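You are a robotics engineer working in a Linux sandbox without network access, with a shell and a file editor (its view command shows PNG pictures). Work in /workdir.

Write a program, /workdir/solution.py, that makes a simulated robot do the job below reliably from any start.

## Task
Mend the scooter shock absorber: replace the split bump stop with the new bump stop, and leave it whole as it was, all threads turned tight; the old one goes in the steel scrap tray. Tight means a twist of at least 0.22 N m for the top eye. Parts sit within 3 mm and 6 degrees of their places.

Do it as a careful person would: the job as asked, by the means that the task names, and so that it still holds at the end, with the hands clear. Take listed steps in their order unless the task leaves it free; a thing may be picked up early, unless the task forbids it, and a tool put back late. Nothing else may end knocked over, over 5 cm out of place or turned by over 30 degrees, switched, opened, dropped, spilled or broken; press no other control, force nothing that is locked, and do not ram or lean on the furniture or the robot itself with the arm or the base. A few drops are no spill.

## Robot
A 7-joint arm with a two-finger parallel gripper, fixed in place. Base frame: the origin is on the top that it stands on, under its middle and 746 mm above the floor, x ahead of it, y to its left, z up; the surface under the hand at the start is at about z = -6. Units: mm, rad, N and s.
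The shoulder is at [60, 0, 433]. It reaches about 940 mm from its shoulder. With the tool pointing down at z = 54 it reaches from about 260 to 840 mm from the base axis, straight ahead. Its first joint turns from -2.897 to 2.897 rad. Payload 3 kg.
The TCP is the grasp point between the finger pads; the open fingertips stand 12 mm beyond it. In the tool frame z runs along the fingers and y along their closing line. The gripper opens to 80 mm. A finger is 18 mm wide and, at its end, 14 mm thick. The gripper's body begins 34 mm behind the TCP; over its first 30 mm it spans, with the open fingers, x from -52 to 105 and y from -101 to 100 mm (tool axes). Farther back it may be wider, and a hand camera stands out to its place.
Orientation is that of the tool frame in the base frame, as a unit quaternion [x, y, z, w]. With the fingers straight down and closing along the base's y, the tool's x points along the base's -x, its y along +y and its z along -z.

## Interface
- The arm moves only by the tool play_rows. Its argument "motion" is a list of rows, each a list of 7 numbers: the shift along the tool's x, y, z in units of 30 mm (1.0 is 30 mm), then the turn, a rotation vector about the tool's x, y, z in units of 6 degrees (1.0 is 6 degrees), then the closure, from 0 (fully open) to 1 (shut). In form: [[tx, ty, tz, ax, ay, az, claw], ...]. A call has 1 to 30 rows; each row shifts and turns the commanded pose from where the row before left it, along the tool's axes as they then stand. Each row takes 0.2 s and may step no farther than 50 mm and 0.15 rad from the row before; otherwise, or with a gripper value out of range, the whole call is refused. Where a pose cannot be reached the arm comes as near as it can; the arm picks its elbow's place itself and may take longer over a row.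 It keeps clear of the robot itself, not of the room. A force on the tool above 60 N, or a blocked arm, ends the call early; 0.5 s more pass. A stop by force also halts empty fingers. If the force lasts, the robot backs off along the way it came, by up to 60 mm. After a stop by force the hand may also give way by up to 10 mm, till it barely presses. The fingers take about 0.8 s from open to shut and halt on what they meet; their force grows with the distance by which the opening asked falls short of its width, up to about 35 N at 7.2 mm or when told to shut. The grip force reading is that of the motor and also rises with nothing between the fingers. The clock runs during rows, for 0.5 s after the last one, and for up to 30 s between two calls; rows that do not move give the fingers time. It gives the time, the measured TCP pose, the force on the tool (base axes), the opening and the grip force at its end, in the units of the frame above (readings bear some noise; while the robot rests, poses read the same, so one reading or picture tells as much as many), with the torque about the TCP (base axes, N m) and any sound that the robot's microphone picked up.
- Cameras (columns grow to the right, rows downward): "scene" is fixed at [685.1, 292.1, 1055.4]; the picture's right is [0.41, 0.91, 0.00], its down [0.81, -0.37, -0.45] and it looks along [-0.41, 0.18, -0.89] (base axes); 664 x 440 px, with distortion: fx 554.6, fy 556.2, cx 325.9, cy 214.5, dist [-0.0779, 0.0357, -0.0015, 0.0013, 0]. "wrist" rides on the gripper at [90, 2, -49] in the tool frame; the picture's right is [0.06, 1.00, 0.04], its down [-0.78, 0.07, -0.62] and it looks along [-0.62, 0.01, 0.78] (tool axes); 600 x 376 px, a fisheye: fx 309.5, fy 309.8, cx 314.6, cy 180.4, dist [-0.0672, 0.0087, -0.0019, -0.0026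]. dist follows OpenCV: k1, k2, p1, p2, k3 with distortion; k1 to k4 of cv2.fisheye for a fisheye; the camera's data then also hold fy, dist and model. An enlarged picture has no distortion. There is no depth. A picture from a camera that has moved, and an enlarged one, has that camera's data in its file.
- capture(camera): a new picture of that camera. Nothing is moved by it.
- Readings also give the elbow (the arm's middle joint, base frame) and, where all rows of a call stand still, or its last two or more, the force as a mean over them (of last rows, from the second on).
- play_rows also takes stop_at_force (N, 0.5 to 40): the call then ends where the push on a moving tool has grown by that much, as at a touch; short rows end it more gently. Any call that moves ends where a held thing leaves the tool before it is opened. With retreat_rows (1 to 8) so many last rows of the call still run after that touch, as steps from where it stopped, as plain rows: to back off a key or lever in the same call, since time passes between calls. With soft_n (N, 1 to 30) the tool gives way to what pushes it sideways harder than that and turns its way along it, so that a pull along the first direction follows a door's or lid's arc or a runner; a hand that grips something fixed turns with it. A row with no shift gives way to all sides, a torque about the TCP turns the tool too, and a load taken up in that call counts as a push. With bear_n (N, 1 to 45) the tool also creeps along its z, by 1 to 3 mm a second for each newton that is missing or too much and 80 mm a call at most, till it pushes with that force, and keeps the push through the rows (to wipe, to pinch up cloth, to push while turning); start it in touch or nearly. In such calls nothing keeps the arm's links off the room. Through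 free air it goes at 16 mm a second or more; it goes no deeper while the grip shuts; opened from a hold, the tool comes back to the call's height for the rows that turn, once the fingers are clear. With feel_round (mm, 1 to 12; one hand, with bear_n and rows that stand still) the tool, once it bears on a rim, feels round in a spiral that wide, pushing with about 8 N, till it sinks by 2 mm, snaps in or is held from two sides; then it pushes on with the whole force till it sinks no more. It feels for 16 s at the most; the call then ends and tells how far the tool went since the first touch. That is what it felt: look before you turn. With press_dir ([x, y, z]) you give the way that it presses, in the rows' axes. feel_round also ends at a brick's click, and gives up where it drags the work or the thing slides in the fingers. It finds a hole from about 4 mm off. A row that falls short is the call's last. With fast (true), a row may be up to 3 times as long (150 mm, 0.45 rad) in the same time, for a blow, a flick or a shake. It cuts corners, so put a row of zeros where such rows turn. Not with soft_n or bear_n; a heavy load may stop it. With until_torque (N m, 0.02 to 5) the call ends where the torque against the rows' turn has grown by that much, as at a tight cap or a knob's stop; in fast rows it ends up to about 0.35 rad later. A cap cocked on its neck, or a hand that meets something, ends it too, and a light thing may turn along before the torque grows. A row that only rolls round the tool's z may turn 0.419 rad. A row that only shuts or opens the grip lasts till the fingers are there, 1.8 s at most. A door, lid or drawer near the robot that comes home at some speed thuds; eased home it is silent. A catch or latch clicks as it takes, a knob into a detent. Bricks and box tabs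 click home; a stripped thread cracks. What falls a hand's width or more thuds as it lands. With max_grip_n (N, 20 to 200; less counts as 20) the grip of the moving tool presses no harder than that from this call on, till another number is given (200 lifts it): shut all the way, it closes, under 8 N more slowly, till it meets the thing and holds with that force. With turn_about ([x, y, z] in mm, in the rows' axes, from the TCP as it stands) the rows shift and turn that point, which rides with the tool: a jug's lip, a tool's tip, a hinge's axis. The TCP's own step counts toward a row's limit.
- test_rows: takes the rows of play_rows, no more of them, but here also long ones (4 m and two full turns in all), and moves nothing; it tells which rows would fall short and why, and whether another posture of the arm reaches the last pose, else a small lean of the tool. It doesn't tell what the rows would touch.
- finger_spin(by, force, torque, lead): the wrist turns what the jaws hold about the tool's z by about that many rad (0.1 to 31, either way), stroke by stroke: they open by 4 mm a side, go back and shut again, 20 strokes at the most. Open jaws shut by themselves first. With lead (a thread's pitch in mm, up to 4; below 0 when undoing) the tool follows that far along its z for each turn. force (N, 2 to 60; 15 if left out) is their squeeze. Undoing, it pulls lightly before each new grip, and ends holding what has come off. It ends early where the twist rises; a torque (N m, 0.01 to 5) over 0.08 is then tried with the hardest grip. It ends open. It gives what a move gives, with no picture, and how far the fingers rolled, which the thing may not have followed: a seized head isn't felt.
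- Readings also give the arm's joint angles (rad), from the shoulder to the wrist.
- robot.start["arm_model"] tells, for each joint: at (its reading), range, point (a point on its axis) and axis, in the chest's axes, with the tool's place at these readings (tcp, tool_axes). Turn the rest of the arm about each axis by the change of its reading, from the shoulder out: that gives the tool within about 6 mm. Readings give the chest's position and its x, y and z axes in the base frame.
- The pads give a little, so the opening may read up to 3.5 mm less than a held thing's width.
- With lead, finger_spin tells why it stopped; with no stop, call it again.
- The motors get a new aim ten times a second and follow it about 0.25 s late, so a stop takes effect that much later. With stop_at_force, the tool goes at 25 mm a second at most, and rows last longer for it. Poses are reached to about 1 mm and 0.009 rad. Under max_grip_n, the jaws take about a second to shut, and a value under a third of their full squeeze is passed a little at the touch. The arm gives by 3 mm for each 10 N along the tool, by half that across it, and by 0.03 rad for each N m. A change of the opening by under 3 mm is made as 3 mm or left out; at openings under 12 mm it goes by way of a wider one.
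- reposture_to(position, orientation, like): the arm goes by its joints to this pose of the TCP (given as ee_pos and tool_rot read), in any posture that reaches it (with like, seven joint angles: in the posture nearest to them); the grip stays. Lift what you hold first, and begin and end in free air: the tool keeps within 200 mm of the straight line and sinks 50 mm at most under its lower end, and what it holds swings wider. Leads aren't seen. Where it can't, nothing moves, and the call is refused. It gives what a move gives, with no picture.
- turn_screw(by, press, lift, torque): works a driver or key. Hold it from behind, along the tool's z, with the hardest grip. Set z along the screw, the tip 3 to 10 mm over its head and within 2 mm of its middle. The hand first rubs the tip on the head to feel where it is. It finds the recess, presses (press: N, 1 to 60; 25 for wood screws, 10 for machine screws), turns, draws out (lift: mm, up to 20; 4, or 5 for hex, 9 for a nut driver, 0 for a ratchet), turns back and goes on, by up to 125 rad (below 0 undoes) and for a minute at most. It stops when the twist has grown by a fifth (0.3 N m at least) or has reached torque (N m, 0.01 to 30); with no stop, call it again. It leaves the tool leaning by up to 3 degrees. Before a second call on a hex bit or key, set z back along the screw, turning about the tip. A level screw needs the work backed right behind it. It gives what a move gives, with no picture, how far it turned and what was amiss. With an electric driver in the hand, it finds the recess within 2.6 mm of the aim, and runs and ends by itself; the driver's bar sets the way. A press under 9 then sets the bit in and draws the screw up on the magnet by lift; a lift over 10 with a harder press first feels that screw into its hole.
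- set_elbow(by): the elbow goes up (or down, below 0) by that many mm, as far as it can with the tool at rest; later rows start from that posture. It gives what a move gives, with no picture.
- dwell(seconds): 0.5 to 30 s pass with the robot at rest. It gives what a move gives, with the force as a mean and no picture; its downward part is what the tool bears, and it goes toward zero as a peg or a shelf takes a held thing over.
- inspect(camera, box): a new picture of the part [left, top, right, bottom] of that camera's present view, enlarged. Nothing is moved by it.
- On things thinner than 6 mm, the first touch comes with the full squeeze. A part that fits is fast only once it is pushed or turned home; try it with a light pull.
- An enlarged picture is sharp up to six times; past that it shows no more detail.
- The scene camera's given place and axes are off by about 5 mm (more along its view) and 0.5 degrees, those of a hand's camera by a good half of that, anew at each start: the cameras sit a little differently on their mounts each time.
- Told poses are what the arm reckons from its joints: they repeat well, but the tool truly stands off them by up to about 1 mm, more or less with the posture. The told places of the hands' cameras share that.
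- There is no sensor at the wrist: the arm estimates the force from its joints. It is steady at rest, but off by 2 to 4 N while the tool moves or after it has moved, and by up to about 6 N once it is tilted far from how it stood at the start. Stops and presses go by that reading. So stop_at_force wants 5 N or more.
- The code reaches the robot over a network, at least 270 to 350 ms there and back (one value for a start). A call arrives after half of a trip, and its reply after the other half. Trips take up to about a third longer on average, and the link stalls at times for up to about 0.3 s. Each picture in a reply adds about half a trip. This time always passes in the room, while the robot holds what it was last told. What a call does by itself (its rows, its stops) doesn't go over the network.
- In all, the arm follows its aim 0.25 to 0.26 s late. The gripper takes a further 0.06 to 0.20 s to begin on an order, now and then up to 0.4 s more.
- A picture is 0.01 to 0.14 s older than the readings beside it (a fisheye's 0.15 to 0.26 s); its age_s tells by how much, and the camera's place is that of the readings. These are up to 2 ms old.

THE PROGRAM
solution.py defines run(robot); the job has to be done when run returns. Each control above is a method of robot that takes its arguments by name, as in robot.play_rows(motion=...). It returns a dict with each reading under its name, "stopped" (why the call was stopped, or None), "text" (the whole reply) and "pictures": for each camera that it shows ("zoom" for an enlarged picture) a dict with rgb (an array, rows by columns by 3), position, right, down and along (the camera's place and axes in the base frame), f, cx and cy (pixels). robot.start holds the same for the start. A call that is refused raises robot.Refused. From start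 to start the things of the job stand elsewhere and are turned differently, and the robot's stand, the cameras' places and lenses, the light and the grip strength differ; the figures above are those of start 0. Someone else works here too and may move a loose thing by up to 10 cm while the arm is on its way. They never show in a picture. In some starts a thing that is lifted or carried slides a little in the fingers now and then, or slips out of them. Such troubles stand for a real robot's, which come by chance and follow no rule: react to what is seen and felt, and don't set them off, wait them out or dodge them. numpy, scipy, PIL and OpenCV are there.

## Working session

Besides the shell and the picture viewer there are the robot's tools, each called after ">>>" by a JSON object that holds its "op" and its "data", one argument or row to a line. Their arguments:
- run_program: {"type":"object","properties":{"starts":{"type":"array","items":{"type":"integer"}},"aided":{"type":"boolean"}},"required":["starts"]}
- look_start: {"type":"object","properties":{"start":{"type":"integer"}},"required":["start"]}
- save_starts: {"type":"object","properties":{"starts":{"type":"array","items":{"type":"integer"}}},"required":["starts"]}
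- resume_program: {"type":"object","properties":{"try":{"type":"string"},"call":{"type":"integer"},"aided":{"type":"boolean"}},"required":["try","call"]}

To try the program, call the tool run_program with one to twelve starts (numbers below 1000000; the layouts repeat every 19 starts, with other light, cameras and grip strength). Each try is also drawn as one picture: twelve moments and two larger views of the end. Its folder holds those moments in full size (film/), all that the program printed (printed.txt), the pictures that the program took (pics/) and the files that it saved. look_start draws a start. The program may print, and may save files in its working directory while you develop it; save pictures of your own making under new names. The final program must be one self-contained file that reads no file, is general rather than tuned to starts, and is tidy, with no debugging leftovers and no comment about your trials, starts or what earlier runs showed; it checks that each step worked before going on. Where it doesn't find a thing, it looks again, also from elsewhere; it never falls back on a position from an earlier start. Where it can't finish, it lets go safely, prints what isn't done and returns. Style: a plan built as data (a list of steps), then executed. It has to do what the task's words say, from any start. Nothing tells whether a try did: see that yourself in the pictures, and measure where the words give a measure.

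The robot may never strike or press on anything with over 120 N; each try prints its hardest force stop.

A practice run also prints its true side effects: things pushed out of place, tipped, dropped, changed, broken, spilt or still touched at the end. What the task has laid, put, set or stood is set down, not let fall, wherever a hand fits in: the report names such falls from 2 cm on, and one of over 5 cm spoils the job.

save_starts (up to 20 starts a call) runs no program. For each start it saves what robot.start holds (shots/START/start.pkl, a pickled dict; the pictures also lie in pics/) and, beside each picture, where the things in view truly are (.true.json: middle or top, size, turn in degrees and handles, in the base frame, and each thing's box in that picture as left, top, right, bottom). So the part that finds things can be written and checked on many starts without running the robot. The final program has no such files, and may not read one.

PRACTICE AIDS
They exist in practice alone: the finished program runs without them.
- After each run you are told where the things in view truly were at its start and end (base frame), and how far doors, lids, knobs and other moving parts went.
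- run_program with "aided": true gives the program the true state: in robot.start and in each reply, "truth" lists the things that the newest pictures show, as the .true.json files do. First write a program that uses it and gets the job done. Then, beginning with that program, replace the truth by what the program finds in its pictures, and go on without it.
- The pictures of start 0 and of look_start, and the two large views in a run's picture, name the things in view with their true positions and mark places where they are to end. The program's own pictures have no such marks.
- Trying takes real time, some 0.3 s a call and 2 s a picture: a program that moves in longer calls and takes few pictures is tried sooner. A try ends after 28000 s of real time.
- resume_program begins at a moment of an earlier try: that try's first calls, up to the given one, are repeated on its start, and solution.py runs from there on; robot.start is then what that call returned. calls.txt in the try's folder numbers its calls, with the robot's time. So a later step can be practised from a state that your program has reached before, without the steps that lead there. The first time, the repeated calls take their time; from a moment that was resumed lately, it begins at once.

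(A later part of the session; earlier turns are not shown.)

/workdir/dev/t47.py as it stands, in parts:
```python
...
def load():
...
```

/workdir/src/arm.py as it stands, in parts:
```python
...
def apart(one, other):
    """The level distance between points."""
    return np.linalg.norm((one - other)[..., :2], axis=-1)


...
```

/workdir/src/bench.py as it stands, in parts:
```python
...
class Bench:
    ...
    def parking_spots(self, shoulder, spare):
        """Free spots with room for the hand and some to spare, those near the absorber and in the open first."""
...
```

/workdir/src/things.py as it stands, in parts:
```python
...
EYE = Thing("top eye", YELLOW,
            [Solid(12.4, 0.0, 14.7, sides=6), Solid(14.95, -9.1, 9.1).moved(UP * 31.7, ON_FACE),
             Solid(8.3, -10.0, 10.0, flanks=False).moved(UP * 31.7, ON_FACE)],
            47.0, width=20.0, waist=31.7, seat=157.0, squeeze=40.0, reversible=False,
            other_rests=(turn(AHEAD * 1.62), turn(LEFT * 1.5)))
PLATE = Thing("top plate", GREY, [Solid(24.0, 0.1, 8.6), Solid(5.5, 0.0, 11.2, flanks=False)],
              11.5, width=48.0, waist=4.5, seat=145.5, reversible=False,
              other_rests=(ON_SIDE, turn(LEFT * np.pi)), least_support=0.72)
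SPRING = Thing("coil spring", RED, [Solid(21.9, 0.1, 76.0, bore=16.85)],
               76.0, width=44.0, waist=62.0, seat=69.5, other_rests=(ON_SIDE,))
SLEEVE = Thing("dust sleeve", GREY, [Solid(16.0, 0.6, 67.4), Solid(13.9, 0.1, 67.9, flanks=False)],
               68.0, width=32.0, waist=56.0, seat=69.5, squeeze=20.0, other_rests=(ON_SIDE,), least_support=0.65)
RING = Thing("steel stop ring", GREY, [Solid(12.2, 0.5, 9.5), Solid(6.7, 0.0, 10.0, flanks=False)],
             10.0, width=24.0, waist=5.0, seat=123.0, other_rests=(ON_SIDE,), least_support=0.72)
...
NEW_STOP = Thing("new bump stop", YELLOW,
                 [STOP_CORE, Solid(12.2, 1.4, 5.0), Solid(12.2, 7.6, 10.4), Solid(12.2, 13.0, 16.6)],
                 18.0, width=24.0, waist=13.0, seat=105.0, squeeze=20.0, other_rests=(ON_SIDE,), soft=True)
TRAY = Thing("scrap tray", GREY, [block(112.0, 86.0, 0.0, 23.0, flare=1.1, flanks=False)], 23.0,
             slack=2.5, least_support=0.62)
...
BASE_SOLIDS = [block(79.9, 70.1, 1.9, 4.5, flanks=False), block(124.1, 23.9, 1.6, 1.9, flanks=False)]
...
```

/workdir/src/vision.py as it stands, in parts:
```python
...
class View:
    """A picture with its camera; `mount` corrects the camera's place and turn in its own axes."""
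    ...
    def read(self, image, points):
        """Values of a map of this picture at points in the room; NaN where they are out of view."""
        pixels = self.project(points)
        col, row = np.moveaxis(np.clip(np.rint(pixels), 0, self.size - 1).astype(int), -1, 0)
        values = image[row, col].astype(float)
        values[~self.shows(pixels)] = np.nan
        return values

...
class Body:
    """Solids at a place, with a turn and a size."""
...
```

```bash
cd /workdir && sed -n 330,640p src/mechanic.py
```

```text
    def let_go(self):
        arm = self.arm
        body = self.bench.things[self.part] = self.load()
        arm.jaws(arm.width + 16.0)
        arm.move((at_height(arm.aim_pos, max(body.top + 24.0, arm.aim_pos[2])), arm.aim_rot), speed=10.0)

    def park(self, square=True):
        """Sets the held part down on a free spot of the table, upright where the grip allows it."""
        arm, bench = self.arm, self.bench
        leans = {True: None, False: np.clip(lean_for(arm.aim_rot[2]), -0.4, 0.8)}
        spots = islice(bench.parking_spots(arm.shoulder, 0.0 if square else 45.0), 5)
        place = self.choose([Option(0.3 * apart(spot, bench.tip) - 200.0 * upright,
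                                    *self.pose_over(spot + UP * 4.0, yaw, leans[upright]),
                                    arm.width + 20.0, square=upright)
                             for spot, yaw, upright in product(spots, YAWS, {square, False})], bench.obstacles())
        spot = at_height(self.held.moved(place.pos, place.rot).middle, bench.level)
        self.go(place.pos + UP * 25.0, place.rot)
        if square:
            self.find_in_hand()
        self.set_down(*self.pose_over(spot, hand_yaw(place.rot), leans[place.square]))
        self.check_table(self.part, place.rot)

    def put_on_rod(self):
        """Lowers the held part over the rod, to its seat or as far as the hand can follow it."""
        arm, bench, part = self.arm, self.bench, self.part
        seat = bench.seated(part).pos - UP * 2.0
        under = bench.seated(UNDER[part]) if part in UNDER else bench.strut

        def lowest(yaw):
            pos, rot = self.pose_over(seat, yaw)
            while (self.hand(pos, rot, FULL_OPENING).gap(bench.rod) < 2.5
                   or self.hand(pos, rot, arm.width).gap(under) < 0.5):
                pos = pos + UP * 0.5
            return pos, rot

        self.go_over_rod(bench.tip[2] + max(part.height, part.width) + 25.0)
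        pos, rot = lowest(0.0)
        options = [Option(0.0, seat + spin @ (pos - seat), spin @ rot, arm.width + 16.0)
                   for spin in turn(np.outer(YAWS + arm.rest_yaw(seat), UP))]
        yaw = hand_yaw(self.choose(options, bench.obstacles(absorber=False)).rot)
        for _ in range(3):
            self.go(*self.pose_over(bench.tip + UP * 22.0, yaw))
            self.find_in_hand()
            self.go(*self.pose_over(bench.tip + UP * 20.0, yaw))
            arm.close_in(*self.pose_over(bench.tip + UP * 3.0, yaw))
            end = lowest(yaw)[0][2]
            for _ in range(6):
                start = arm.pos[2]
                arm.sink(end, 15 if part.soft else 8, speed=1.0 if part is EYE else 3.0)
                if arm.pos[2] < end + (11.0 if part is EYE else 5.5):
                    return
                if arm.pos[2] > start - 3.0:
                    arm.play([arm.STILL] * 3, bear_n=8, feel_round=3, press_dir=(-arm.aim_rot[2]).tolist())
        raise Failed(f"the {part.name} does not go onto the rod")

    # Screwing

    def wind(self, angle, spin=0.4, torque=None):
        """Turns the held eye, stroke by stroke, clockwise if the angle is positive, or until it bears a torque."""
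        arm, tip, way, done = self.arm, self.bench.tip, np.sign(angle), 0.0
        while abs(angle) - done > 0.01:
            twist = arm.twist(tip, hand_yaw(arm.aim_rot))
            stroke = min(way * (twist - arm.MID_TWIST) + np.pi / 2, abs(angle) - done, 29.9 * spin)
            if stroke < 0.01:
                arm.jaws(2.3 * EYE.width * self.bench.scale)
                arm.roll(-way * np.pi)
                self.shut_on(EYE)
                continue
            limit = {"until_torque": max(torque - arm.torque, 0.1)} if torque else {}
            if arm.roll(way * stroke, way * stroke * PITCH / (2 * np.pi), spin, **limit):
                return
            done += stroke

    def comes_off(self):
        """Pulls lightly on the eye; if it follows, it stays lifted."""
        z = self.arm.pos[2]
        pull = UP * (z + 4.5 - self.arm.aim_pos[2])
        self.arm.shift(pull, rest=2)
        if self.arm.pos[2] > z + 2.5:
            return True
        self.arm.shift(-pull)
        return False

    def unscrew(self, turned=0.3):
        """Undoes the held eye by an angle, and on until it comes off."""
        arm, self.loosened = self.arm, True
        self.wind(-0.3, spin=0.06)
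        self.wind(0.3 - turned)
        while turned < 20 * np.pi:
            stroke = wrap(arm.MID_TWIST + np.pi / 2 - arm.twist(self.bench.tip, hand_yaw(arm.aim_rot)), 1.6, np.pi)
            self.wind(-stroke)
            if self.comes_off():
                self.free_run = self.free_run or turned
                return
            turned += stroke
        raise Failed("the top eye does not come off")

    def screw_home(self):
        """Runs the held eye down its thread until it stalls and, at rest, bears well over the torque asked."""
        arm = self.arm
        gap = self.bench.over_seat(EYE)
        arm.shift(-UP)
        self.wind(np.clip((gap - 1.0) / PITCH * 2 * np.pi, 0.0, max(self.free_run - 1.2, 0.0)))
        for _ in range(6):
            self.wind(5 * np.pi, spin=0.05, torque=TIGHTENING_TORQUE)
            borne = []
            for _ in range(8):
                arm.roll(0.02)
                borne.append(arm.torque)
                if sum(borne[-3:]) / 3 > TIGHTENING_TORQUE:
                    return
        raise Failed("the top eye does not get tight")

    # The steps

    def free_arm(self):
        """An arm that is hooked round the post on its stand swings off it backward and passes it tucked in."""
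        arm = self.arm
        front, back = (at_height(arm.shoulder + 520.0 * heading(swing), arm.pos[2]) for swing in (0.8, 3.05))
        if arm.pos[0] > 0.0 or arm.reaches((front, hand_rot(arm.rest_yaw(front)))):
            return
        self.travel((back, hand_rot(arm.rest_yaw(back) - 1.9)))
        for joints in TUCKED_POSTURES:
            if not arm.reposture(*arm.pose_at(joints), joints):
                raise Failed("the arm does not get past the post on its stand")
        self.posture = arm.joints

    def survey(self):
        """Finds the absorber, measures it and the camera's mount, and maps the table round it."""
        arm = self.arm
        middle = spot_absorber([View(picture) for picture in self.robot.start["pictures"].values()])
        if middle is None:
            ahead = arm.shoulder - heading(arm.rest_yaw(arm.pos)) * 400.0
            middle = spot_absorber([View(each) for picture in self.lookouts(ahead)
                                    for each in (picture, self.capture("scene"))])
        wide = [] if middle is None else list(self.lookouts(middle))
        middle = spot_absorber([View(picture) for picture in wide]) if wide else None
        if middle is None:
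            raise Failed("the shock absorber was not found")
        yaw, pictures, rough = arm.rest_yaw(middle), [], None
        for twist, z in ((-1.5, 350.0), (-1.5, 258.0), (0.0, 258.0), (1.55, 258.0), (3.1, 258.0), (1.55, 350.0)):
            self.travel((at_height(middle, z), hand_rot(yaw + twist)))
            pictures.append(self.enlarge(at_height(middle, 130.0), 85.0))
            rough = rough or triangulate(
                [View(picture) for picture in wide + pictures],
                [Body(BASE_SOLIDS, middle, turn(UP * angle), size)
                 for angle in np.arange(0.0, np.pi, 0.06) for size in (0.9, 0.95, 1.0, 1.05, 1.1)],
                18.0, [Body([Solid(28.0, 45.0, 200.0)], middle)])
        base, eye, self.mount = measure_absorber(pictures, rough)

        crown = eye.place(UP * EYE.height)
        arm.opening = 0.0
        arm.move((crown + UP * (FINGERTIP + 16.0), hand_rot(wrap(bearing(eye.rot[:, 0]), yaw, np.pi))), speed=20.0)
        if not arm.sink(crown[2] + FINGERTIP - 14.0, 5, speed=1.1):
            raise Failed("the top of the absorber was not felt")
        error, self.posture = UP * (arm.pos[2] - FINGERTIP - crown[2]), arm.joints
        arm.shift(UP * 15.0)
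        arm.opening = FULL_OPENING
        self.mount[:3] += error @ View(pictures[0]).axes
        self.bench = Bench(base.moved(error), eye.moved(error), [View(picture, self.mount) for picture in wide])

    def find_spares(self):
        self.take_stock(TRAY, NEW_STOP)

    def locate(self, part):
        """Makes sure where a part is; tells whether that is on the rod."""
        bench = self.bench
        if part not in bench.things or bench.on_rod(bench.things[part]):
            if self.check_rod(part):
                return True
            self.take_stock(part)
        return False

    def remove(self, part):
        if self.locate(part) or self.bench.in_tray(part):
            square = self.take(part)
            if self.bench.on_thread(part):
                if self.loosened:   # where it fell back onto its thread, it binds until it is started
                    self.wind(np.pi, spin=0.1, torque=TIGHTENING_TORQUE)
                self.unscrew()
            self.lift()
            self.park(square)

    def scrap(self, part):
        arm, bench = self.arm, self.bench
        if not self.locate(part) and bench.in_tray(part):
            return
        self.take(part)
        self.lift()

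        def into_tray():
            tray = bench.things[TRAY]
            options = [Option(30.0 * lean + 0.3 * abs(along),
                              *self.pose_over(tray.place([along, 0.0, 6.0]), yaw, lean), arm.width + 16.0)
                       for along, lean, yaw in product((0.0, -25.0, 25.0), (0.0, 0.3, 0.6), YAWS[::2])]
            return self.choose(options, bench.obstacles(but=TRAY))

        place = self.approach(TRAY, into_tray)
        self.set_down(place.pos, place.rot)
        self.check_table(part, place.rot)
        if not bench.in_tray(part):
            raise Failed(f"the {part.name} is not in the tray")

    def fit(self, part):
        """Brings a part to its seat, once the part under it has been seen to be in place."""
        bench = self.bench
        for _ in range(4):
            if not self.locate(part):
                if part in UNDER:
                    self.fit(UNDER[part])
            elif bench.is_seated(part) or bench.on_thread(part):
                return
            sunk, square = bench.has_sunk(part), self.take(part)
            self.lift()
            if square and not sunk:
                self.put_on_rod()
                self.let_go()
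            else:
                self.park(square)
        raise Failed(f"the {part.name} does not sit in its place")

    def tighten(self, part):
        """Screws the eye tight. Where it can't end in line with the lower mount, its thread is started anew."""
        arm, bench = self.arm, self.bench
        for tries_left in (3, 2, 1, 0):
            self.fit(part)
            started_at = bearing(bench.things[part].rot[:, 0])
            self.take(part)
            self.screw_home()
            short = wrap(hand_yaw(arm.rot) - bearing(bench.base.rot[:, 0]), 0.0, np.pi)
            if -0.06 < short < 0.2:
                arm.roll(max(short, 0.0), spin=0.03)
                break
            if tries_left:
                self.unscrew(max(self.free_run, 0.3))
                yaw = wrap(started_at - short + 0.07, hand_yaw(arm.aim_rot) - 1.0, np.pi)
                arm.move((arm.aim_pos + UP * 4.0, hand_rot(yaw)))
                arm.sink(arm.pos[2] - 14.0, 6, speed=1.0)
                self.let_go()
        self.let_go()
        if not self.check_rod(part) or not bench.is_seated(part):
            raise Failed("the top eye is not screwed home")

    def review(self):
        """Takes the hand clear and looks whether the old stop still lies in the tray."""
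        self.take_stock()
        if not self.bench.in_tray(OLD_STOP):
            self.scrap(OLD_STOP)

    def recover(self):
        """Puts down what the fingers hold and takes the open hand clear."""
        arm = self.arm
        self.unlucky.append(self.chosen)
        with suppress(Failed, self.robot.Refused):
            if arm.holding and self.part not in self.bench.things:
                self.lift()
                self.unwind()
                self.park()
        with suppress(Failed):
            if arm.holding:
                arm.sink(self.bench.level, 6, speed=4.0)
                self.let_go()
        arm.jaws(max(arm.width, 45.0))
        self.unwind()


PLAN = [
    ("make sure that the arm is free to come forward", Mechanic.free_arm),
    ("survey the absorber and the table", Mechanic.survey),
    ("find the scrap tray and the new bump stop", Mechanic.find_spares),
    ("unscrew the top eye", Mechanic.remove, EYE),
    ("take off the top plate", Mechanic.remove, PLATE),
    ("take off the coil spring", Mechanic.remove, SPRING),
    ("take off the dust sleeve", Mechanic.remove, SLEEVE),
    ("take off the stop ring", Mechanic.remove, RING),
    ("put the split bump stop in the scrap tray", Mechanic.scrap, OLD_STOP),
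    ("fit the new bump stop", Mechanic.fit, NEW_STOP),
    ("fit the stop ring", Mechanic.fit, RING),
    ("fit the dust sleeve", Mechanic.fit, SLEEVE),
    ("fit the coil spring", Mechanic.fit, SPRING),
    ("fit the top plate", Mechanic.fit, PLATE),
    ("screw the top eye on tight", Mechanic.tighten, EYE),
    ("take the hand clear and look the work over", Mechanic.review),
]
ATTEMPTS = 6


def run(robot):
    mechanic = Mechanic(robot)
    for done, (title, step, *parts) in enumerate(PLAN):
        for _ in range(ATTEMPTS):
            try:
                step(mechanic, *parts)
                break
            except (Failed, robot.Refused) as trouble:
                print(f"{title}: {trouble}")
                mechanic.recover()
        else:
            print("Not done:", "; ".join(title for title, *_ in PLAN[done:]))
            return
    print("The shock absorber is mended.")
```

```bash
cd /workdir && cat dev/t50.py && python3 dev/t50.py 042 013 | cut -c1-400 | head -30; cat dev/t47.py; cat dev/logger.py
```

```text
"""all arm contacts in the logs"""
import glob,re,sys,pickle,numpy as np
for f in sorted(sum([glob.glob(f'/workdir/runs/{p}_*/log.txt') for p in sys.argv[1:]],[])):
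    step=ctx='';seen={};tip=None
    for l in open(f):
        if '# STEP ' in l: step=l.split('STEP ')[1].split(' call')[0]
        if '# > ' in l: ctx=l.split()[2]
        if 'SURVEY tip' in l: tip=np.array(eval(l.split()[3]))
        m=re.search(r'the ([a-z\' ]+) (leant on|struck|rammed) ([a-z\' ]+),(?:up to|with) (\d+) N',l)
        if m and int(m[4])>seen.get((step,ctx),(0,))[0]:
            p=np.array(eval(re.search(r' p=(\S+)',l)[1])); seen[step,ctx]=(int(m[4]),m[1],m[3],l.split()[0],p.round().tolist(),None if tip is None else (p-tip).round().tolist(),re.search(r' y=\S+ tl=\S+',l)[0])
    for k,v in seen.items(): print(f.split('/')[3],*k,*v)
013_start1 fit the top plate take 29 forearm something 284 [375.0, 527.0, 15.0] [116.0, 93.0, -164.0]  y=-105.7 tl=0.5
013_start1 fit the top plate lift 7 forearm something 286 [374.0, 527.0, 30.0] [116.0, 92.0, -150.0]  y=-105.7 tl=0.5
042_start509 fit the top plate take 65 forearm something 364 [247.0, 349.0, 16.0] [91.0, -112.0, -162.0]  y=-148.7 tl=0.0
042_start509 fit the top plate recover 10 forearm something 352 [249.0, 349.0, 16.0] [92.0, -112.0, -162.0]  y=-118.4 tl=0.2
042_start509 fit the top plate lift 6 forearm something 366 [246.0, 349.0, 31.0] [90.0, -112.0, -147.0]  y=-148.4 tl=0.3
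"""leaflet fits on all recorded surveys (cached wide views)"""
from replay import *
from multiprocessing import Pool
def load():
    if os.path.exists('wides.pk'): D=pickle.load(open('wides.pk','rb'))
    else: D={}
    for run in sorted(os.path.basename(p) for p in glob.glob('/workdir/runs/0*')):
        st=run.split('start')[1]
        if st in D or run<'014': continue
        fs=sorted(glob.glob(f'/workdir/runs/{run}/state*.pk'))
        if not fs or int(fs[0][-6:-3])>120: continue
        try:
            R=[rec(run,n) for n in pics(run)[:9]]; T={}
            for r in R: T={**r['T'],**T}
            S=pickle.load(open(fs[0],'rb')); W=[r['pic'] for r in R[:3] if r['kind']=='wrist']
            if len(W)==3 and 'leaflet' in T: D[st]=(run,W,S['base'],S['mount'],T)
        except Exception as e: print(run,e)
    pickle.dump(D,open('wides.pk','wb')); return D
src=open('/workdir/src/bench.py').read().replace('if score < 0.4:','self.score=score\n        if 0:').replace('if score < 0.3:','self.score=score\n        if 0:'); exec(src,g); Bench=g['Bench']
def one(st):
    run,W,base,mount,T=D[st]; b=Body(BASE_SOLIDS,*base); B=Bench(b,b,[View(w,mount) for w in W]); t=T['leaflet']
    return B.score,st,B.leaflet.own(np.array(t['centre'])),wrap(np.degrees(bearing(B.leaflet.rot[:,0]))-t['yaw'],0,360),(B.free&(B.leaflet.depth(B.cells)>15)).sum()
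if __name__=='__main__':
    D=load(); cv2.setNumThreads(1); R=sorted(Pool(2).map(one,list(D)),key=lambda r:r[0])
    print(len(R),'low:',[(s,round(float(c),2)) for c,s,*_ in R[:8]],'median',R[len(R)//2][0])
    print('bad:',[(s,p,round(y)) for c,s,p,y,l in R if abs(p[0])>35 or abs(p[2]+5)>12 or abs(y)>4]); print('leak:',[(s,int(l)) for c,s,p,y,l in R if l>150])


import pickle as _pickle


class Logged:
    """dev only: wraps the robot, logs calls and keeps pictures with the poses."""
    SKIP = ('time', 'ee_pos', 'tool_rot', 'contact_force', 'ft_torque', 'width', 'grip_force', 'joint angles',
            'elbow', 'chest', 'joints allow', 'taken', 'mean force', 'stops so far')

    def __init__(self, robot):
        self._r = robot; self.start = robot.start; self.Refused = robot.Refused
        self.n = 0; self.last = robot.start; self.log = open('log.txt', 'w')
        self.truth = {t['name']: t for t in robot.start.get('truth', [])}

    def note(self, *a):
        print('   #', *a, file=self.log, flush=True)

    def __getattr__(self, name):
        def call(**kw):
            r = getattr(self._r, name)(**kw)
            self.n += 1
            extra = ' | '.join(l for l in r['text'].split('\n') if not l.startswith(self.SKIP))
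            extra = extra.replace("the force on the tool changed by as much as was asked; the commanded pose now lies on the row's line, as far along as the tool got", 'touch')
            ks = ' '.join(f'{k}={v}' if k != 'motion' else f'[{len(v)}]' for k, v in kw.items())
            if 'ee_pos' in r:
                self.last = r
                R = Rotation.from_quat(r['tool_rot']).as_matrix()
                print(f"{self.n} {'' if name == 'play_rows' else name}{ks} t={r['time']:.0f} p={r['ee_pos']} y={np.degrees(hand_yaw(R)):.1f} tl={np.degrees(np.arccos(min(1,-R[2,2]))):.1f} F={r['contact_force']} Tz={r['ft_torque'][2]} w={r['width']} g={r['grip_force']:.0f} {extra}".replace(', ', ','), file=self.log, flush=True)
            elif name not in ('capture', 'inspect'):
                print(self.n, name, ks, extra, file=self.log, flush=True)
            if r.get('pictures'):
                self.fresh = {t['name']: t for t in r.get('truth', [])}; self.truth.update(self.fresh)
                for cam, pic in r['pictures'].items():
                    pic = dict(pic, rgb=cv2.imencode('.png', pic['rgb'])[1])
                    print(self.n, 'pic', kw.get('camera'), cam, file=self.log, flush=True)
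                    _pickle.dump(dict(pic=pic, camera=kw.get('camera'), kind=cam, truth=r.get('truth'), pos=self.last['ee_pos'], quat=self.last['tool_rot'], width=self.last['width'], q=self.last['joint angles']), open(f'c{self.n:03d}.pkl', 'wb'))
            return r
        return call
```

```bash
cd /workdir && sed -n 1,140p src/vision.py
```

```text
BLUE = ((220, 310), (5, 60))
RED = ((-15, 52), (22, 120))
BROWN = ((15, 85), (6, 45))
YELLOW = ((62, 115), (20, 120))
GREY = ((0, 360), (0, 10))


class View:
    """A picture with its camera; `mount` corrects the camera's place and turn in its own axes."""

    def __init__(self, picture, mount=np.zeros(6)):
        axes = np.column_stack([picture["right"], picture["down"], picture["along"]])
        self.axes = Rotation.from_matrix(axes).as_matrix()
        self.position = picture["position"] + self.axes @ mount[:3]
        self.axes = self.axes @ turn(mount[3:])
        self.focal = np.array([picture["f"], picture.get("fy", picture["f"])])
        self.centre = np.array([picture["cx"], picture["cy"]])
        self.lens, self.dist = picture.get("model"), picture.get("dist")
        self.size = np.array(picture["rgb"].shape[1::-1])
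        lab = cv2.cvtColor(np.asarray(picture["rgb"], np.float32) / 255.0, cv2.COLOR_RGB2Lab)
        self.lab = cv2.GaussianBlur(lab, (0, 0), 0.8)
        greys = self.lab[(np.linalg.norm(self.lab[..., 1:], axis=2) < 17) & (self.lab[..., 0] > 30)]
        if len(greys):
            cast = np.median(greys, axis=0)
            unclipped = np.clip((100.0 - self.lab[..., :1]) / 5.0, 0.0, 1.0)
            self.lab[..., 1:] -= cast[1:] * unclipped * (self.lab[..., :1] + 16) / (cast[0] + 16)

    def coloured(self, colour):
        """The pixels whose hue and chroma lie in a colour's ranges."""
        (first, last), (least, most) = colour
        chroma, hue = cv2.cartToPolar(self.lab[..., 1].copy(), self.lab[..., 2].copy(), angleInDegrees=True)
        return ((hue - first) % 360 <= last - first) & (chroma >= least) & (chroma < most)

    @cached_property
    def bare(self):
        """The pixels of the bare table: the largest smooth grey patch, cut off at narrow necks."""
        lab = cv2.GaussianBlur(self.lab, (0, 0), 0.8)
        slope = np.linalg.norm(np.gradient(lab, axis=(0, 1)), axis=(0, 3))
        smooth = (slope < 1.5) & (lab[..., 0] > 15) & self.coloured(GREY)
        cores, _ = ndimage.label(ndimage.binary_erosion(smooth, iterations=4, border_value=1))
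        largest = cores == np.bincount(cores.ravel(), minlength=2)[1:].argmax() + 1
        return ndimage.binary_dilation(largest, iterations=6, mask=smooth)

    @property
    def pale(self):
        """The grey pixels that are about as light as the table, or lighter."""
        return self.coloured(GREY) & (self.lab[..., 0] > 0.9 * np.median(self.lab[self.bare, 0]))

    def local(self, points):
        return (points - self.position) @ self.axes

    def pixels(self, local):
        """Pixels of points given in the camera's axes."""
        flat, depth = local[..., :2], local[..., 2:]
        side = np.linalg.norm(flat, axis=-1, keepdims=True) + 1e-9
        if self.lens == "fisheye":
            angle = np.arctan2(side, depth)
            bend = np.polyval([*self.dist[::-1], 1.0], np.minimum(angle, 1.2) ** 2)
            return self.centre + self.focal * flat / side * angle * bend
        flat = flat / np.maximum(depth, 0.2 * side)
        if self.dist is not None:
            k1, k2, p1, p2, k3 = self.dist
            r2 = np.minimum((flat ** 2).sum(axis=-1, keepdims=True), 1.2)
            skew = np.array([p2, p1])
            flat = flat * (np.polyval([k3, k2, k1, 1.0], r2) + 2 * (flat @ skew)[..., None]) + r2 * skew
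        return self.centre + self.focal * flat

    def project(self, points):
        return self.pixels(self.local(points))

    def ray(self, pixel):
        """The direction in the room that a pixel shows."""
        slope = (pixel - self.centre) / self.focal
        for _ in range(12):
            angle = np.linalg.norm(slope) + 1e-9
            ray = np.r_[slope, angle / np.tan(angle) if self.lens == "fisheye" else 1.0]
            slope = slope + (pixel - self.pixels(ray)) / self.focal
        return self.axes @ unit(ray)

    def shows(self, pixels, margin=3.0):
        inside = np.all((pixels > margin) & (pixels < self.size - 1 - margin), axis=-1)
        if self.lens == "fisheye":
            inside &= np.linalg.norm(pixels - self.centre, axis=-1) < 0.97 * self.focal[0] - margin
        return inside

    def density(self, point):
        """Pixels to the millimetre at a point."""
        across = unit(np.cross(point - self.position, self.axes[:, 1]))
        return float(np.linalg.norm(self.project(point + across) - self.project(point)))

    def read(self, image, points):
        """Values of a map of this picture at points in the room; NaN where they are out of view."""
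        pixels = self.project(points)
        col, row = np.moveaxis(np.clip(np.rint(pixels), 0, self.size - 1).astype(int), -1, 0)
        values = image[row, col].astype(float)
        values[~self.shows(pixels)] = np.nan
        return values

    def covered(self, bodies):
        """The pixels that bodies take up."""
        mask = np.zeros(self.size[::-1], np.uint8)
        for body in bodies:
            for solid in body.solids:
                local = self.local(body.place(solid.points))
                local = local[local[:, 2] > 5.0]
                if len(local):
                    cv2.fillConvexPoly(mask, cv2.convexHull(np.rint(self.pixels(local)).astype(np.int32)), 1)
        return mask > 0


class Solid:
    """A convex prism or cone: its faces, and samples of the edges that a picture may show."""

    def __init__(self, radius, bottom, top, sides=48, flare=1.0, stretch=1.0, bore=None, sunk=0.0, flanks=True):
        spokes = heading((np.arange(sides) + 0.5) * 2 * np.pi / sides) * [1.0, stretch, 1.0]
        low = spokes * radius + UP * bottom
        high = spokes * radius * flare + UP * top
        walls = unit(np.cross(np.roll(low, -1, axis=0) - low, high - low))
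        rims = [(low, -UP, walls), (high, UP, walls)]
        if bore:
            rims += [(spokes * bore + UP * (bottom + sunk), -UP, -UP), (spokes * bore + UP * (top - sunk), UP, UP)]
        rounded = sides > 8
        lines = [(rim, np.roll(rim, -1, axis=0), one, other, 0.0, 1 if rounded else 40 // sides)
                 for rim, one, other in rims]
        if flanks:
            count = int(np.clip(6 * (top - bottom) / radius, 1, 16))
            lines.append((low, high, walls, np.roll(walls, 1, axis=0), float(rounded), count))
        edges = np.concatenate([
            np.stack(np.broadcast_arrays(start + (end - start) * (i + 0.5) / count, unit(end - start),
                                         one, other, smooth), axis=1)
            for start, end, one, other, smooth, count in lines for i in range(count)])
        self.points, self.tangents, self.faces = edges[:, 0], edges[:, 1], edges[:, 2:4]
        self.smooth = edges[:, 4, 0] > 0
        self.normals = np.vstack([walls, -UP, UP])
        self.offsets = np.r_[(walls * low).sum(axis=1), -bottom, top]

    def moved(self, shift, rot=np.eye(3)):
        solid = copy(self)
```

```bash
cd /workdir && sed -n 140,235p src/vision.py; cat dev/replay.py; grep -n "SURVEY" runs/042_start509/log.txt | head; sed -n '/^350 /,/^366 /p' runs/042_start509/log.txt | cut -c1-260; python3 - <<'E'
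import pickle,glob,numpy as np
S=pickle.load(open(glob.glob('/workdir/shots/*/start.pkl')[0],'rb'))
m=S['arm_model']
for k in m: print(k,np.round(m[k],2).tolist())
print(S['elbow'],S['ee_pos'])
E
```

```text
        solid = copy(self)
        solid.points, solid.tangents = self.points @ rot.T + shift, self.tangents @ rot.T
        solid.faces, solid.normals = self.faces @ rot.T, self.normals @ rot.T
        solid.offsets = self.offsets + solid.normals @ shift
        return solid

    def facing(self, eye):
        front = np.einsum("nfk,nk->nf", self.faces, eye - self.points) > 0
        return np.where(self.smooth, front[:, 0] != front[:, 1], front.any(axis=1))

    def hides(self, points, eye, margin):
        """Whether the sight lines from the points to the eye pass through this solid."""
        rate = unit(eye - points) @ self.normals.T + 1e-9
        reach = (self.offsets + margin - points @ self.normals.T) / rate
        enter = np.where(rate < 0, reach, 0.0).max(axis=1)
        return enter + 0.5 < np.where(rate > 0, reach, np.inf).min(axis=1)


def block(length, breadth, bottom, top, at=np.zeros(3), **shape):
    return Solid(length / np.sqrt(2.0), bottom, top, sides=4, stretch=breadth / length, **shape).moved(at)


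class Body:
    """Solids at a place, with a turn and a size."""

    def __init__(self, solids, pos, rot=np.eye(3), scale=1.0):
        self.solids, self.pos, self.rot, self.scale = solids, np.array(pos, float), rot, scale

    @property
    def axis(self):
        return self.rot[:, 2]

    @cached_property
    def hull(self):
        return self.place(np.vstack([solid.points for solid in self.solids]))

    @property
    def middle(self):
        return (self.hull.min(axis=0) + self.hull.max(axis=0)) / 2

    @property
    def bottom(self):
        return self.hull[:, 2].min()

    @property
    def top(self):
        return self.hull[:, 2].max()

    def place(self, points):
        return self.pos + self.scale * np.asarray(points) @ self.rot.T

    def own(self, points):
        return (points - self.pos) @ np.linalg.inv(self.rot).T / self.scale

    def moved(self, shift=np.zeros(3), rot=np.eye(3), about=np.zeros(3)):
        return Body(self.solids, about + rot @ (self.pos - about) + shift, rot @ self.rot, self.scale)

    def depth(self, points):
        """About how deep points lie inside the body; negative outside."""
        own = self.own(points)
        return self.scale * np.max([(s.offsets - own @ s.normals.T).min(axis=-1) for s in self.solids], axis=0)

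    def gap(self, other):
        return -max(self.depth(other.hull).max(), other.depth(self.hull).max())

    def hides(self, points, eye, margin=1.0):
        return np.any([solid.hides(self.own(points), self.own(eye), margin) for solid in self.solids], axis=0)

    def outline(self, eye, screens=()):
        """Edge samples and their directions, in the body's own axes, that are seen from `eye`."""
        points, tangents = [], []
        for solid in self.solids:
            seen = np.flatnonzero(solid.facing(self.own(eye)))
            for other in self.solids:
                if other is not solid:
                    seen = seen[~other.hides(solid.points[seen], self.own(eye), -0.05)]
            for screen in screens:
                seen = seen[~screen.hides(self.place(solid.points[seen]), eye)]
            points.append(solid.points[seen])
            tangents.append(solid.tangents[seen])
        return np.vstack(points), np.vstack(tangents)


def drawn(view, body, screens=()):
    """A body's visible edge samples with their pixels and their normals in the picture."""
    points, tangents = body.outline(view.position, screens)
    pixels = view.project(body.place(points))
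    along = unit(view.project(body.place(points + 0.05 * tangents)) - pixels)
    return points, pixels, along[:, ::-1] * [1.0, -1.0]


def nearest_edges(view, pixels, normals, reach):
    """For each pixel, the offset of the likeliest edge along its normal and how distinct that is."""
    offsets = np.arange(-np.ceil(reach) - 2, np.ceil(reach) + 3)
    along = normals[:, ::-1] * [1.0, -1.0]
    profile = 0.0
from data import *
g=lib(*ALL); globals().update({k:v for k,v in g.items() if k[0]!='_' and k!='run'})
np.set_printoptions(precision=1,suppress=True,linewidth=200)
THINGS={t.name:t for t in (*STACK,NEW_STOP,TRAY)}; TN={'scrap tray':'steel scrap tray'}
class Rb: pass
_c={}
def mech(run,n,resurvey=True):
    rb=Rb(); rb.start=pickle.load(open(f'/workdir/runs/{run}/start.pk','rb')); m=Mechanic(rb)
    fs=sorted(glob.glob(f'/workdir/runs/{run}/state*.pk'),key=lambda f:int(re.findall(r'\d+',f)[-1])); fs=[f for f in fs if int(re.findall(r'\d+',f)[-1])<=n] or fs[:1]
    st=pickle.load(open(fs[-1],'rb'))
    if resurvey and run not in _c:
        rs=[rec(run,k) for k in pics(run)[3:9]]
        base,eye,mount=measure_absorber([r['pic'] for r in rs],Body(BASE_SOLIDS,*st['base']))
        z=[float(re.search(r'p=\[.*?,.*?,(.*?)\]',l)[1]) for l in open(f'/workdir/runs/{run}/log.txt') if 'touch' in l and 'p=' in l][0]
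        e=UP*(z-FINGERTIP-eye.place(UP*EYE.height)[2]); mount[:3]+=e@View(rs[0]['pic']).axes; _c[run]=(base.moved(e),mount)
    base,m.mount=_c[run] if resurvey else (Body(BASE_SOLIDS,*st['base']),st['mount'])
    B=m.bench=Bench.__new__(Bench); B.base,B.level,B.scale=base,base.pos[2],base.scale; B.tip=base.place(UP*ROD_TIP)
    B.strut=Body(STRUT_SOLIDS,base.pos,base.rot,base.scale); B.rod=Body(ROD_SOLIDS,base.pos,base.rot,base.scale)
    B.things={THINGS[k]:Body(THINGS[k].solids,*v) for k,v in st['things'].items()}; B.cells=level_grid(base.pos,560.); sh=B.cells.shape[:2]
    B.free,B.table=(np.unpackbits(st[k])[:sh[0]*sh[1]].reshape(sh)>0 for k in('free','table')); B.leaflet=Body(LEAFLET_SOLIDS,*st['leaflet'])
    r=rec(run,n); m.arm.reading=dict(ee_pos=r['pos'],tool_rot=r['quat'],width=r['width']); m.arm.aim_pos,m.arm.aim_rot=m.arm.pos,m.arm.rot; m.enlarge=lambda *a:r['pic']
    return m,r
def ask(run,a):
    m,r=mech(run,a['n']); th=THINGS[a['thing']]; exp=None
    if a['tag']=='TABLE': b=m.find_on_table(th,a['extra'])
    elif a['tag']=='ROD': b=m.find_on_rod(th,bool(a['extra']))
    else:
        m.part,m.held=th,Body(th.solids,*a['extra'],m.bench.scale); exp=m.held.moved(m.arm.pos,m.arm.rot)
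        h0=m.held; m.find_in_hand(); b=None if m.held is h0 else m.held.moved(m.arm.pos,m.arm.rot)
    t=r['T'].get(TN.get(th.name,th.name)); o=dict(run=run,n=a['n'],tag=a['tag'],thing=th.name,b=b,t=t,m=m,r=r,exp=exp,err=None,dt=None)
    if b is not None and t:
        o['err']=(b.place(UP*th.height/2)-t['centre'])@hand_rot(hand_yaw(m.arm.rot)); tl=np.degrees(np.arccos(np.clip(b.axis[2],-1,1)))
        o['dt']=min(abs(tl-t['tilt']),abs(180-tl-t['tilt']) if th.reversible else 999)
    return o
def draw(o):
    v=View(o['r']['pic'],o['m'].mount); im=o['r']['pic']['rgb'].copy(); scr=[o['m'].fingers()]
    if o['exp'] is not None: im=overlay(g,im,v,[o['exp']],scr,(0,0,255)); im=overlay(g,im,v,scr,(),(255,0,255))
    if o['b'] is not None: im=overlay(g,im,v,[o['b']],scr)
    cv2.putText(im,f"{o['run']} {o['n']} {o['thing']}",(5,22),0,.75,(255,0,0),2); return im
24:   # SURVEY tip [156.3,460.9,178.0] level -4.4 scale 1.0555 yaw 45.8 tilt [-0.0018,0.0005] mount [0.398,-0.879,2.599,0.0,0.002,0.001]
25:   # SURVEY err xy [0.3,-0.1] level -0.4 plate -0.8 yaw 46.0 leaflet [-13.0,162.0,-4.0] -1.0
350 [4] stop_at_force=10 t=709 p=[247.5,348.9,18.8] y=-118.5 tl=0.3 F=[-1.0,1.1,3.1] Tz=-0.02 w=71.1 g=0 
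351 [2] stop_at_force=10 t=710 p=[248.8,349.0,16.3] y=-118.4 tl=0.2 F=[-2.1,0.7,2.9] Tz=-0.05 w=71.1 g=0 the forearm leant on something,up to 62 N | hardest press of base,trunk or arm so far: 61 N | stopped in row 2: the arm was blocked (forearm on something o
   # FAILED in take the hand met something on its way down
   # STEPFAIL fit the top plate the hand met something on its way down
   # > recover
352 [1] t=711 p=[248.8,349.0,16.3] y=-118.4 tl=0.2 F=[-2.1,0.8,2.9] Tz=-0.05 w=71.1 g=0 the forearm leant on something,up to 10 N | hardest press of base,trunk or arm so far: 61 N
353 [23] t=716 p=[249.6,350.4,399.0] y=-118.3 tl=0.1 F=[1.5,0.8,0.0] Tz=-0.08 w=71.1 g=0 the forearm leant on something,up to 9 N | hardest press of base,trunk or arm so far: 61 N
   # STEP fit the top plate call 353 free_run 21.777104343011437
354 [12] t=720 p=[157.0,462.7,219.2] y=-101.9 tl=0.3 F=[-0.8,0.8,1.2] Tz=-0.05 w=71.1 g=0 hardest press of base,trunk or arm so far: 61 N
355 pic wrist zoom
   # ROD[-0.3,0.1,0.2] coil spring err [0.1,-0.1,-0.7] yaw 48.2 tilt 0.1 (0.96, 0.87) true [156,461,110] yaw 50 tilt 0
   # > take top plate
356 test_rows [12] every row is in reach
   # CHOSE [247.8,348.8,9.9] twist -0.52 lean 0.0 open 71 room 15 
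357 [15] t=725 p=[248.2,350.0,51.4] y=-148.1 tl=0.0 F=[-0.3,1.7,1.6] Tz=-0.09 w=71.1 g=0 hardest press of base,trunk or arm so far: 61 N
358 pic wrist zoom
   # TABLE top plate err [-0.3,-0.6,0.2] yaw -0.5 tilt 0.0 (1.0, 0.98) true [248,349,2] yaw 27 tilt 0
359 test_rows [3] every row is in reach
   # CHOSE [247.7,348.4,10.1] twist -0.52 lean 0.0 open 71 room 15 
360 [6] t=728 p=[247.4,349.9,31.1] y=-148.1 tl=0.0 F=[-0.2,1.2,1.9] Tz=0.1 w=71.1 g=0 hardest press of base,trunk or arm so far: 61 N
361 [3] stop_at_force=10 t=729 p=[248.3,349.0,23.8] y=-148.1 tl=0.0 F=[1.4,1.0,2.3] Tz=-0.01 w=71.1 g=0 hardest press of base,trunk or arm so far: 61 N
362 [2] stop_at_force=10 t=730 p=[247.7,348.9,18.7] y=-148.6 tl=0.0 F=[0.4,1.0,1.0] Tz=-0.14 w=71.1 g=0 hardest press of base,trunk or arm so far: 61 N
363 [2] stop_at_force=10 t=732 p=[246.9,349.0,16.0] y=-148.7 tl=0.2 F=[0.4,1.1,2.2] Tz=-0.08 w=71.1 g=0 the forearm leant on something,up to 39 N | hardest press of base,trunk or arm so far: 61 N
364 [2] stop_at_force=10 t=732 p=[247.4,349.0,16.3] y=-148.7 tl=0.0 F=[-0.1,1.8,2.1] Tz=-0.13 w=71.1 g=0 the forearm leant on something,up to 65 N | hardest press of base,trunk or arm so far: 64 N | stopped in row 2: the arm was blocked (forearm on something o
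365 [1] max_grip_n=30.0 t=735 p=[246.5,348.7,15.7] y=-148.5 tl=0.3 F=[-0.6,1.3,2.6] Tz=-0.25 w=48.2 g=30 the forearm leant on something,up to 35 N | hardest press of base,trunk or arm so far: 64 N
   # > lift
366 [4] stop_at_force=25 t=737 p=[246.4,348.7,30.6] y=-148.4 tl=0.3 F=[-0.3,2.0,-0.3] Tz=-0.08 w=48.2 g=30 the forearm leant on something,up to 6 N | hardest press of base,trunk or arm so far: 64 N
at [1.1, -0.5, 0.02, 2.66, 0.01, 0.98, 1.11]
range [[-2.86, 2.86], [-1.73, 1.73], [-2.86, 2.86], [0.1, 3.04], [-2.86, 2.86], [-0.58, 3.12], [-3.65, 2.08]]
point [[60.0, 0.0, 0.0], [60.0, 0.0, 0.0], [-8.6, -134.9, 277.4], [22.5, -69.5, 316.9], [182.7, 257.7, 170.3], [182.7, 257.7, 170.3], [221.6, 336.6, 63.3]]
axis [[0.0, 0.0, 1.0], [-0.89, 0.45, 0.0], [-0.22, -0.43, 0.88], [-0.9, 0.44, -0.01], [0.37, 0.74, -0.56], [-0.9, 0.44, 0.0], [-0.0, -0.0, -1.0]]Traceback (most recent call last):
  File "<stdin>", line 4, in <module>
    return _wrapfunc(a, 'round', decimals=decimals, out=out)
    return _wrapit(obj, method, *args, **kwds)
    result = getattr(arr, method)(*args, **kwds)
numpy._core._exceptions._UFuncOutputCastingError: Cannot cast ufunc 'multiply' output from dtype('float64') to dtype('bool') with casting rule 'same_kind'
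```

```bash
cd /workdir/dev && cat > t51.py <<'E'
"""rod tip in the frame of the wrist (link 5) at all low poses; contact or not"""
import glob,re,pickle,os,numpy as np
from scipy.spatial.transform import Rotation as Ro
def fk(S,q):
    m=S['arm_model']; P=np.array(m['point'],float); A=np.array(m['axis'],float); t=np.array(m['tcp'],float)
    for i in range(7):
        R=Ro.from_rotvec(A[i]*(q[i]-m['at'][i])).as_matrix()
        P[i+1:]=P[i]+(P[i+1:]-P[i])@R.T; A[i+1:]=A[i+1:]@R.T; t=P[i]+R@(t-P[i])
    c=np.array(S['chest position']); return P+c,A,t+c
out=[]
for f in sorted(glob.glob('/workdir/runs/0*/log.txt')):
    d=os.path.dirname(f)
    if not os.path.exists(d+'/start.pk'): 
        if '013_start1/' not in f: continue
        S=pickle.load(open('/workdir/shots/1/start.pkl','rb'))
    else: S=pickle.load(open(d+'/start.pk','rb'))
    tip=None;cur=None;step=''
    for l in open(f):
        if 'SURVEY tip' in l: tip=np.array(eval(l.split()[3]))
        if '# STEP ' in l: step=l.split('STEP ')[1].split(' call')[0]
        if tip is None: continue
        m=re.match(r'(\d+) pic wrist',l)
        if m and os.path.exists(f'{d}/c{int(m[1]):03d}.pkl'):
            r=pickle.load(open(f'{d}/c{int(m[1]):03d}.pkl','rb'))
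            cur=None
            if r['pos'][2]<110 and 'q' in r: cur=dict(run=d.split('/')[-1],n=int(m[1]),step=step,pos=np.array(r['pos']),fk=fk(S,r['q']),low=np.array(r['pos']),hit=0,tip=tip,q=r['q'],quat=r['quat']); out.append(cur)
        m=re.search(r' p=(\S+)',l)
        if m and cur:
            p=np.array(eval(m[1]))
            if np.linalg.norm((p-cur['pos'])[:2])>20: cur=None; continue
            if p[2]<cur['low'][2]: cur['low']=p
            if 'forearm leant' in l: cur['hit']=1
pickle.dump(out,open('low.pk','wb'))
np.set_printoptions(precision=0,suppress=True)
rows=[]
for c in out:
    P,A,t=c['fk']; w=P[5]+c['low']-t; d=c['tip']-w
    v=d@A[5]; rad=np.linalg.norm(d-v*A[5])
    rows.append((rad,v,d@A[4],c['hit'],c['run'],c['n'],c['step'],A[5][2],c['q'][2]))
print(len(rows))
for r in sorted(rows):
    if r[0]<85 and abs(r[1])<190: print('rad %.0f v %.0f fore %.0f hit %d %s %d %s a5z %.2f j3 %.2f'%r)
E
python3 t51.py | head -60
```

```text
1591
rad 37 v 139 fore 37 hit 0 014_start8 198 fit the new bump stop a5z -0.20 j3 0.19
rad 38 v 113 fore 32 hit 0 012_start1 112 take off the top plate a5z -0.00 j3 0.52
rad 40 v -155 fore 36 hit 0 014_start14 185 take off the stop ring a5z -0.00 j3 0.53
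rad 40 v -160 fore 39 hit 0 014_start14 239 fit the stop ring a5z -0.00 j3 0.44
rad 41 v 168 fore 40 hit 0 015_start16 118 take off the top plate a5z 0.00 j3 0.08
rad 42 v 110 fore 31 hit 0 013_start1 97 take off the top plate a5z -0.00 j3 0.48
rad 42 v 167 fore 40 hit 0 021_start54 116 take off the top plate a5z -0.00 j3 0.07
rad 43 v 164 fore 41 hit 0 018_start35 710 take off the top plate a5z -0.00 j3 0.09
rad 43 v 166 fore 39 hit 0 016_start35 113 take off the top plate a5z -0.00 j3 0.07
rad 44 v 169 fore 33 hit 0 013_start1 207 fit the stop ring a5z -0.00 j3 0.29
rad 45 v 111 fore 39 hit 1 042_start509 358 fit the top plate a5z -0.00 j3 2.52
rad 45 v 112 fore 41 hit 1 042_start509 346 fit the top plate a5z 0.00 j3 2.57
rad 46 v 113 fore 45 hit 0 034_start218 139 take off the top plate a5z -0.00 j3 0.02
rad 46 v 183 fore 45 hit 0 013_start1 154 take off the stop ring a5z 0.00 j3 0.47
rad 46 v 127 fore 45 hit 0 035_start0 203 take off the top plate a5z 0.00 j3 0.10
rad 47 v 109 fore 30 hit 1 013_start1 278 fit the top plate a5z 0.00 j3 0.43
rad 47 v -134 fore 43 hit 0 014_start15 353 fit the top plate a5z -0.01 j3 0.15
rad 48 v 112 fore 47 hit 0 018_start28 907 fit the top plate a5z 0.00 j3 -0.04
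rad 48 v 117 fore 48 hit 0 018_start28 686 take off the top plate a5z 0.00 j3 -0.02
rad 48 v 53 fore 48 hit 0 016_start35 212 fit the new bump stop a5z -0.00 j3 0.03
rad 49 v -101 fore 30 hit 0 012_start3 148 take off the top plate a5z 0.00 j3 2.56
rad 50 v 68 fore 46 hit 0 021_start57 223 fit the new bump stop a5z -0.01 j3 0.60
rad 51 v 187 fore 26 hit 0 021_start57 193 take off the stop ring a5z 0.00 j3 0.50
rad 52 v 63 fore 49 hit 0 021_start54 206 fit the new bump stop a5z 0.00 j3 0.03
rad 52 v 175 fore 34 hit 0 016_start35 320 fit the top plate a5z -0.00 j3 0.01
rad 52 v -187 fore 43 hit 0 018_start33 699 take off the stop ring a5z -0.01 j3 0.09
rad 52 v 134 fore 47 hit 0 021_start55 119 take off the top plate a5z -0.00 j3 0.10
rad 53 v 72 fore 47 hit 0 015_start16 218 fit the new bump stop a5z -0.00 j3 0.01
rad 53 v 64 fore 44 hit 0 015_start4 224 fit the new bump stop a5z 0.00 j3 0.40
rad 54 v 116 fore 19 hit 0 034_start11082 375 screw the top eye on tight a5z -0.30 j3 0.12
rad 54 v -7 fore 45 hit 0 016_start19 251 fit the new bump stop a5z -0.00 j3 0.01
rad 54 v 72 fore 49 hit 0 018_start35 814 fit the new bump stop a5z 0.00 j3 0.02
rad 55 v 104 fore 20 hit 0 034_start281 224 fit the new bump stop a5z -0.00 j3 0.55
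rad 55 v -84 fore 37 hit 0 014_start9 125 take off the top plate a5z -0.00 j3 0.41
rad 55 v -32 fore 39 hit 0 018_start28 931 screw the top eye on tight a5z -0.00 j3 0.03
rad 55 v -136 fore 43 hit 0 013_start15 342 fit the top plate a5z -0.00 j3 0.14
rad 56 v 143 fore 53 hit 0 018_start22 728 fit the new bump stop a5z -0.00 j3 -0.02
rad 57 v 143 fore 57 hit 0 019_start50 320 fit the top plate a5z -0.00 j3 -0.01
rad 57 v -95 fore 50 hit 0 034_start238 324 fit the top plate a5z 0.00 j3 0.22
rad 57 v -46 fore 47 hit 0 019_start42 205 fit the new bump stop a5z -0.00 j3 -0.07
rad 57 v 113 fore 53 hit 0 021_start53 350 screw the top eye on tight a5z -0.00 j3 0.18
rad 57 v 124 fore 57 hit 0 018_start31 874 fit the top plate a5z 0.00 j3 -0.03
rad 58 v -42 fore 47 hit 0 021_start42 209 fit the new bump stop a5z -0.00 j3 -0.06
rad 58 v 189 fore 35 hit 0 021_start42 347 fit the top plate a5z -0.00 j3 0.02
rad 59 v -96 fore 38 hit 0 014_start9 212 fit the new bump stop a5z 0.00 j3 2.56
rad 59 v -94 fore 44 hit 0 034_start7078 126 take off the top plate a5z -0.01 j3 0.45
rad 59 v -123 fore 59 hit 0 013_start11 125 take off the top plate a5z -0.00 j3 0.04
rad 59 v 73 fore 23 hit 0 014_start3 126 take off the top plate a5z -0.00 j3 0.49
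rad 59 v 126 fore 59 hit 0 034_start281 363 screw the top eye on tight a5z -0.00 j3 0.33
rad 60 v 186 fore 37 hit 0 015_start3 256 put the split bump stop in the scrap tray a5z 0.00 j3 0.66
rad 60 v 136 fore 20 hit 0 012_start1 244 fit the stop ring a5z 0.00 j3 2.43
rad 60 v 127 fore 59 hit 0 015_start15 99 unscrew the top eye a5z -0.01 j3 0.28
rad 60 v 115 fore 59 hit 0 021_start57 350 screw the top eye on tight a5z 0.00 j3 0.08
rad 60 v 181 fore 60 hit 0 015_start7 108 take off the top plate a5z -0.00 j3 0.14
rad 60 v 128 fore 60 hit 0 014_start15 92 unscrew the top eye a5z 0.00 j3 0.28
rad 60 v -46 fore 58 hit 0 019_start48 209 fit the new bump stop a5z 0.00 j3 0.04
rad 60 v 99 fore 60 hit 0 034_start294 241 fit the new bump stop a5z 0.00 j3 0.48
rad 60 v -91 fore 52 hit 0 034_start7078 360 fit the top plate a5z -0.00 j3 0.14
rad 60 v -94 fore 43 hit 0 013_start12 125 take off the top plate a5z 0.00 j3 0.55Traceback (most recent call last):
  File "/workdir/dev/t51.py", line 42, in <module>
    if r[0]<85 and abs(r[1])<190: print('rad %.0f v %.0f fore %.0f hit %d %s %d %s a5z %.2f j3 %.2f'%r)
                                  ~~~~~^^^^^^^^^^^^^^^^^^^^^^^^^^^^^^^^^^^^^^^^^^^^^^^^^^^^^^^^^^^^^^^^
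BrokenPipeError: [Errno 32] Broken pipe
```

```bash
cd /workdir/dev && cat > t52.py <<'E'
"""parking: how many spots remain, and how far off, for a least distance from the rod"""
from replay import *
from multiprocessing import Pool
from itertools import islice
src=open('/workdir/src/bench.py').read()
Bs={}
for d in (145,170,185):
    gg=dict(g); exec(re.sub(r'> 1\d\d\.0 \+ spare',f'> {d}.0 + spare',src),gg); Bs[d]=gg['Bench']
def one(st):
    run,W,base,mount,T=D[st]; b=Body(BASE_SOLIDS,*base); B=Bs[145](b,b,[View(w,mount) for w in W]); res=[]
    if 'steel scrap tray' not in T or 'new bump stop' not in T: return None
    for d in Bs:
        B.things={TRAY:Body(TRAY.solids,T['steel scrap tray']['centre']),NEW_STOP:Body(NEW_STOP.solids,T['new bump stop']['centre'])}; ds=[]
        for p in (EYE,PLATE,SPRING,SLEEVE,RING):
            s=list(islice(Bs[d].parking_spots(B,np.array([60.,0,433]),0.),30))
            if not s: ds.append(-1); break
            B.things[p]=Body(p.solids,s[0]); ds.append(int(apart(s[0],B.tip)))
        res.append((ds[-1],len(s),len(list(islice(Bs[d].parking_spots(B,np.array([60.,0,433]),45.),30)))))
    return int(st)%19,st,res
if __name__=='__main__':
    D=pickle.load(open('wides.pk','rb')); cv2.setNumThreads(1)
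    R=sorted(r for r in Pool(2).map(one,list(D)) if r)
    for k in range(19):
        print(min((r for r in R if r[0]==k),key=lambda r:r[2][1][1]))
E
time python3 t52.py
```

```text
(0, '0', [(232, 30, 17), (236, 30, 12), (246, 29, 12)])
(1, '1', [(232, 30, 10), (237, 28, 5), (232, 25, 8)])
(2, '116', [(268, 30, 11), (268, 30, 11), (272, 30, 11)])
(3, '117', [(283, 30, 18), (308, 30, 19), (318, 30, 15)])
(4, '118', [(286, 30, 18), (264, 30, 20), (293, 30, 17)])
(5, '100', [(264, 30, 12), (300, 30, 12), (289, 30, 12)])
(6, '101', [(217, 30, 30), (201, 30, 30), (185, 30, 30)])
(7, '102', [(292, 30, 24), (170, 30, 26), (294, 30, 24)])
(8, '103', [(250, 30, 23), (261, 30, 17), (272, 30, 17)])
(9, '370', [(277, 30, 14), (315, 25, 12), (294, 27, 13)])
(10, '10', [(220, 30, 28), (248, 30, 22), (247, 30, 18)])
(11, '106', [(236, 30, 23), (250, 30, 24), (254, 30, 22)])
(12, '107', [(236, 30, 14), (265, 30, 15), (266, 30, 9)])
(13, '108', [(217, 30, 19), (232, 30, 23), (261, 30, 19)])
(14, '109', [(231, 30, 28), (244, 30, 27), (260, 30, 26)])
(15, '110', [(236, 30, 30), (259, 30, 30), (268, 30, 30)])
(16, '111', [(274, 30, 30), (274, 30, 30), (275, 30, 28)])
(17, '36', [(237, 30, 7), (247, 25, 6), (260, 25, 7)])
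(18, '56', [(316, 10, 2), (433, 9, 0), (433, 8, 0)])
real	1m47.659s
user	3m23.710s
sys	0m1.337s
```

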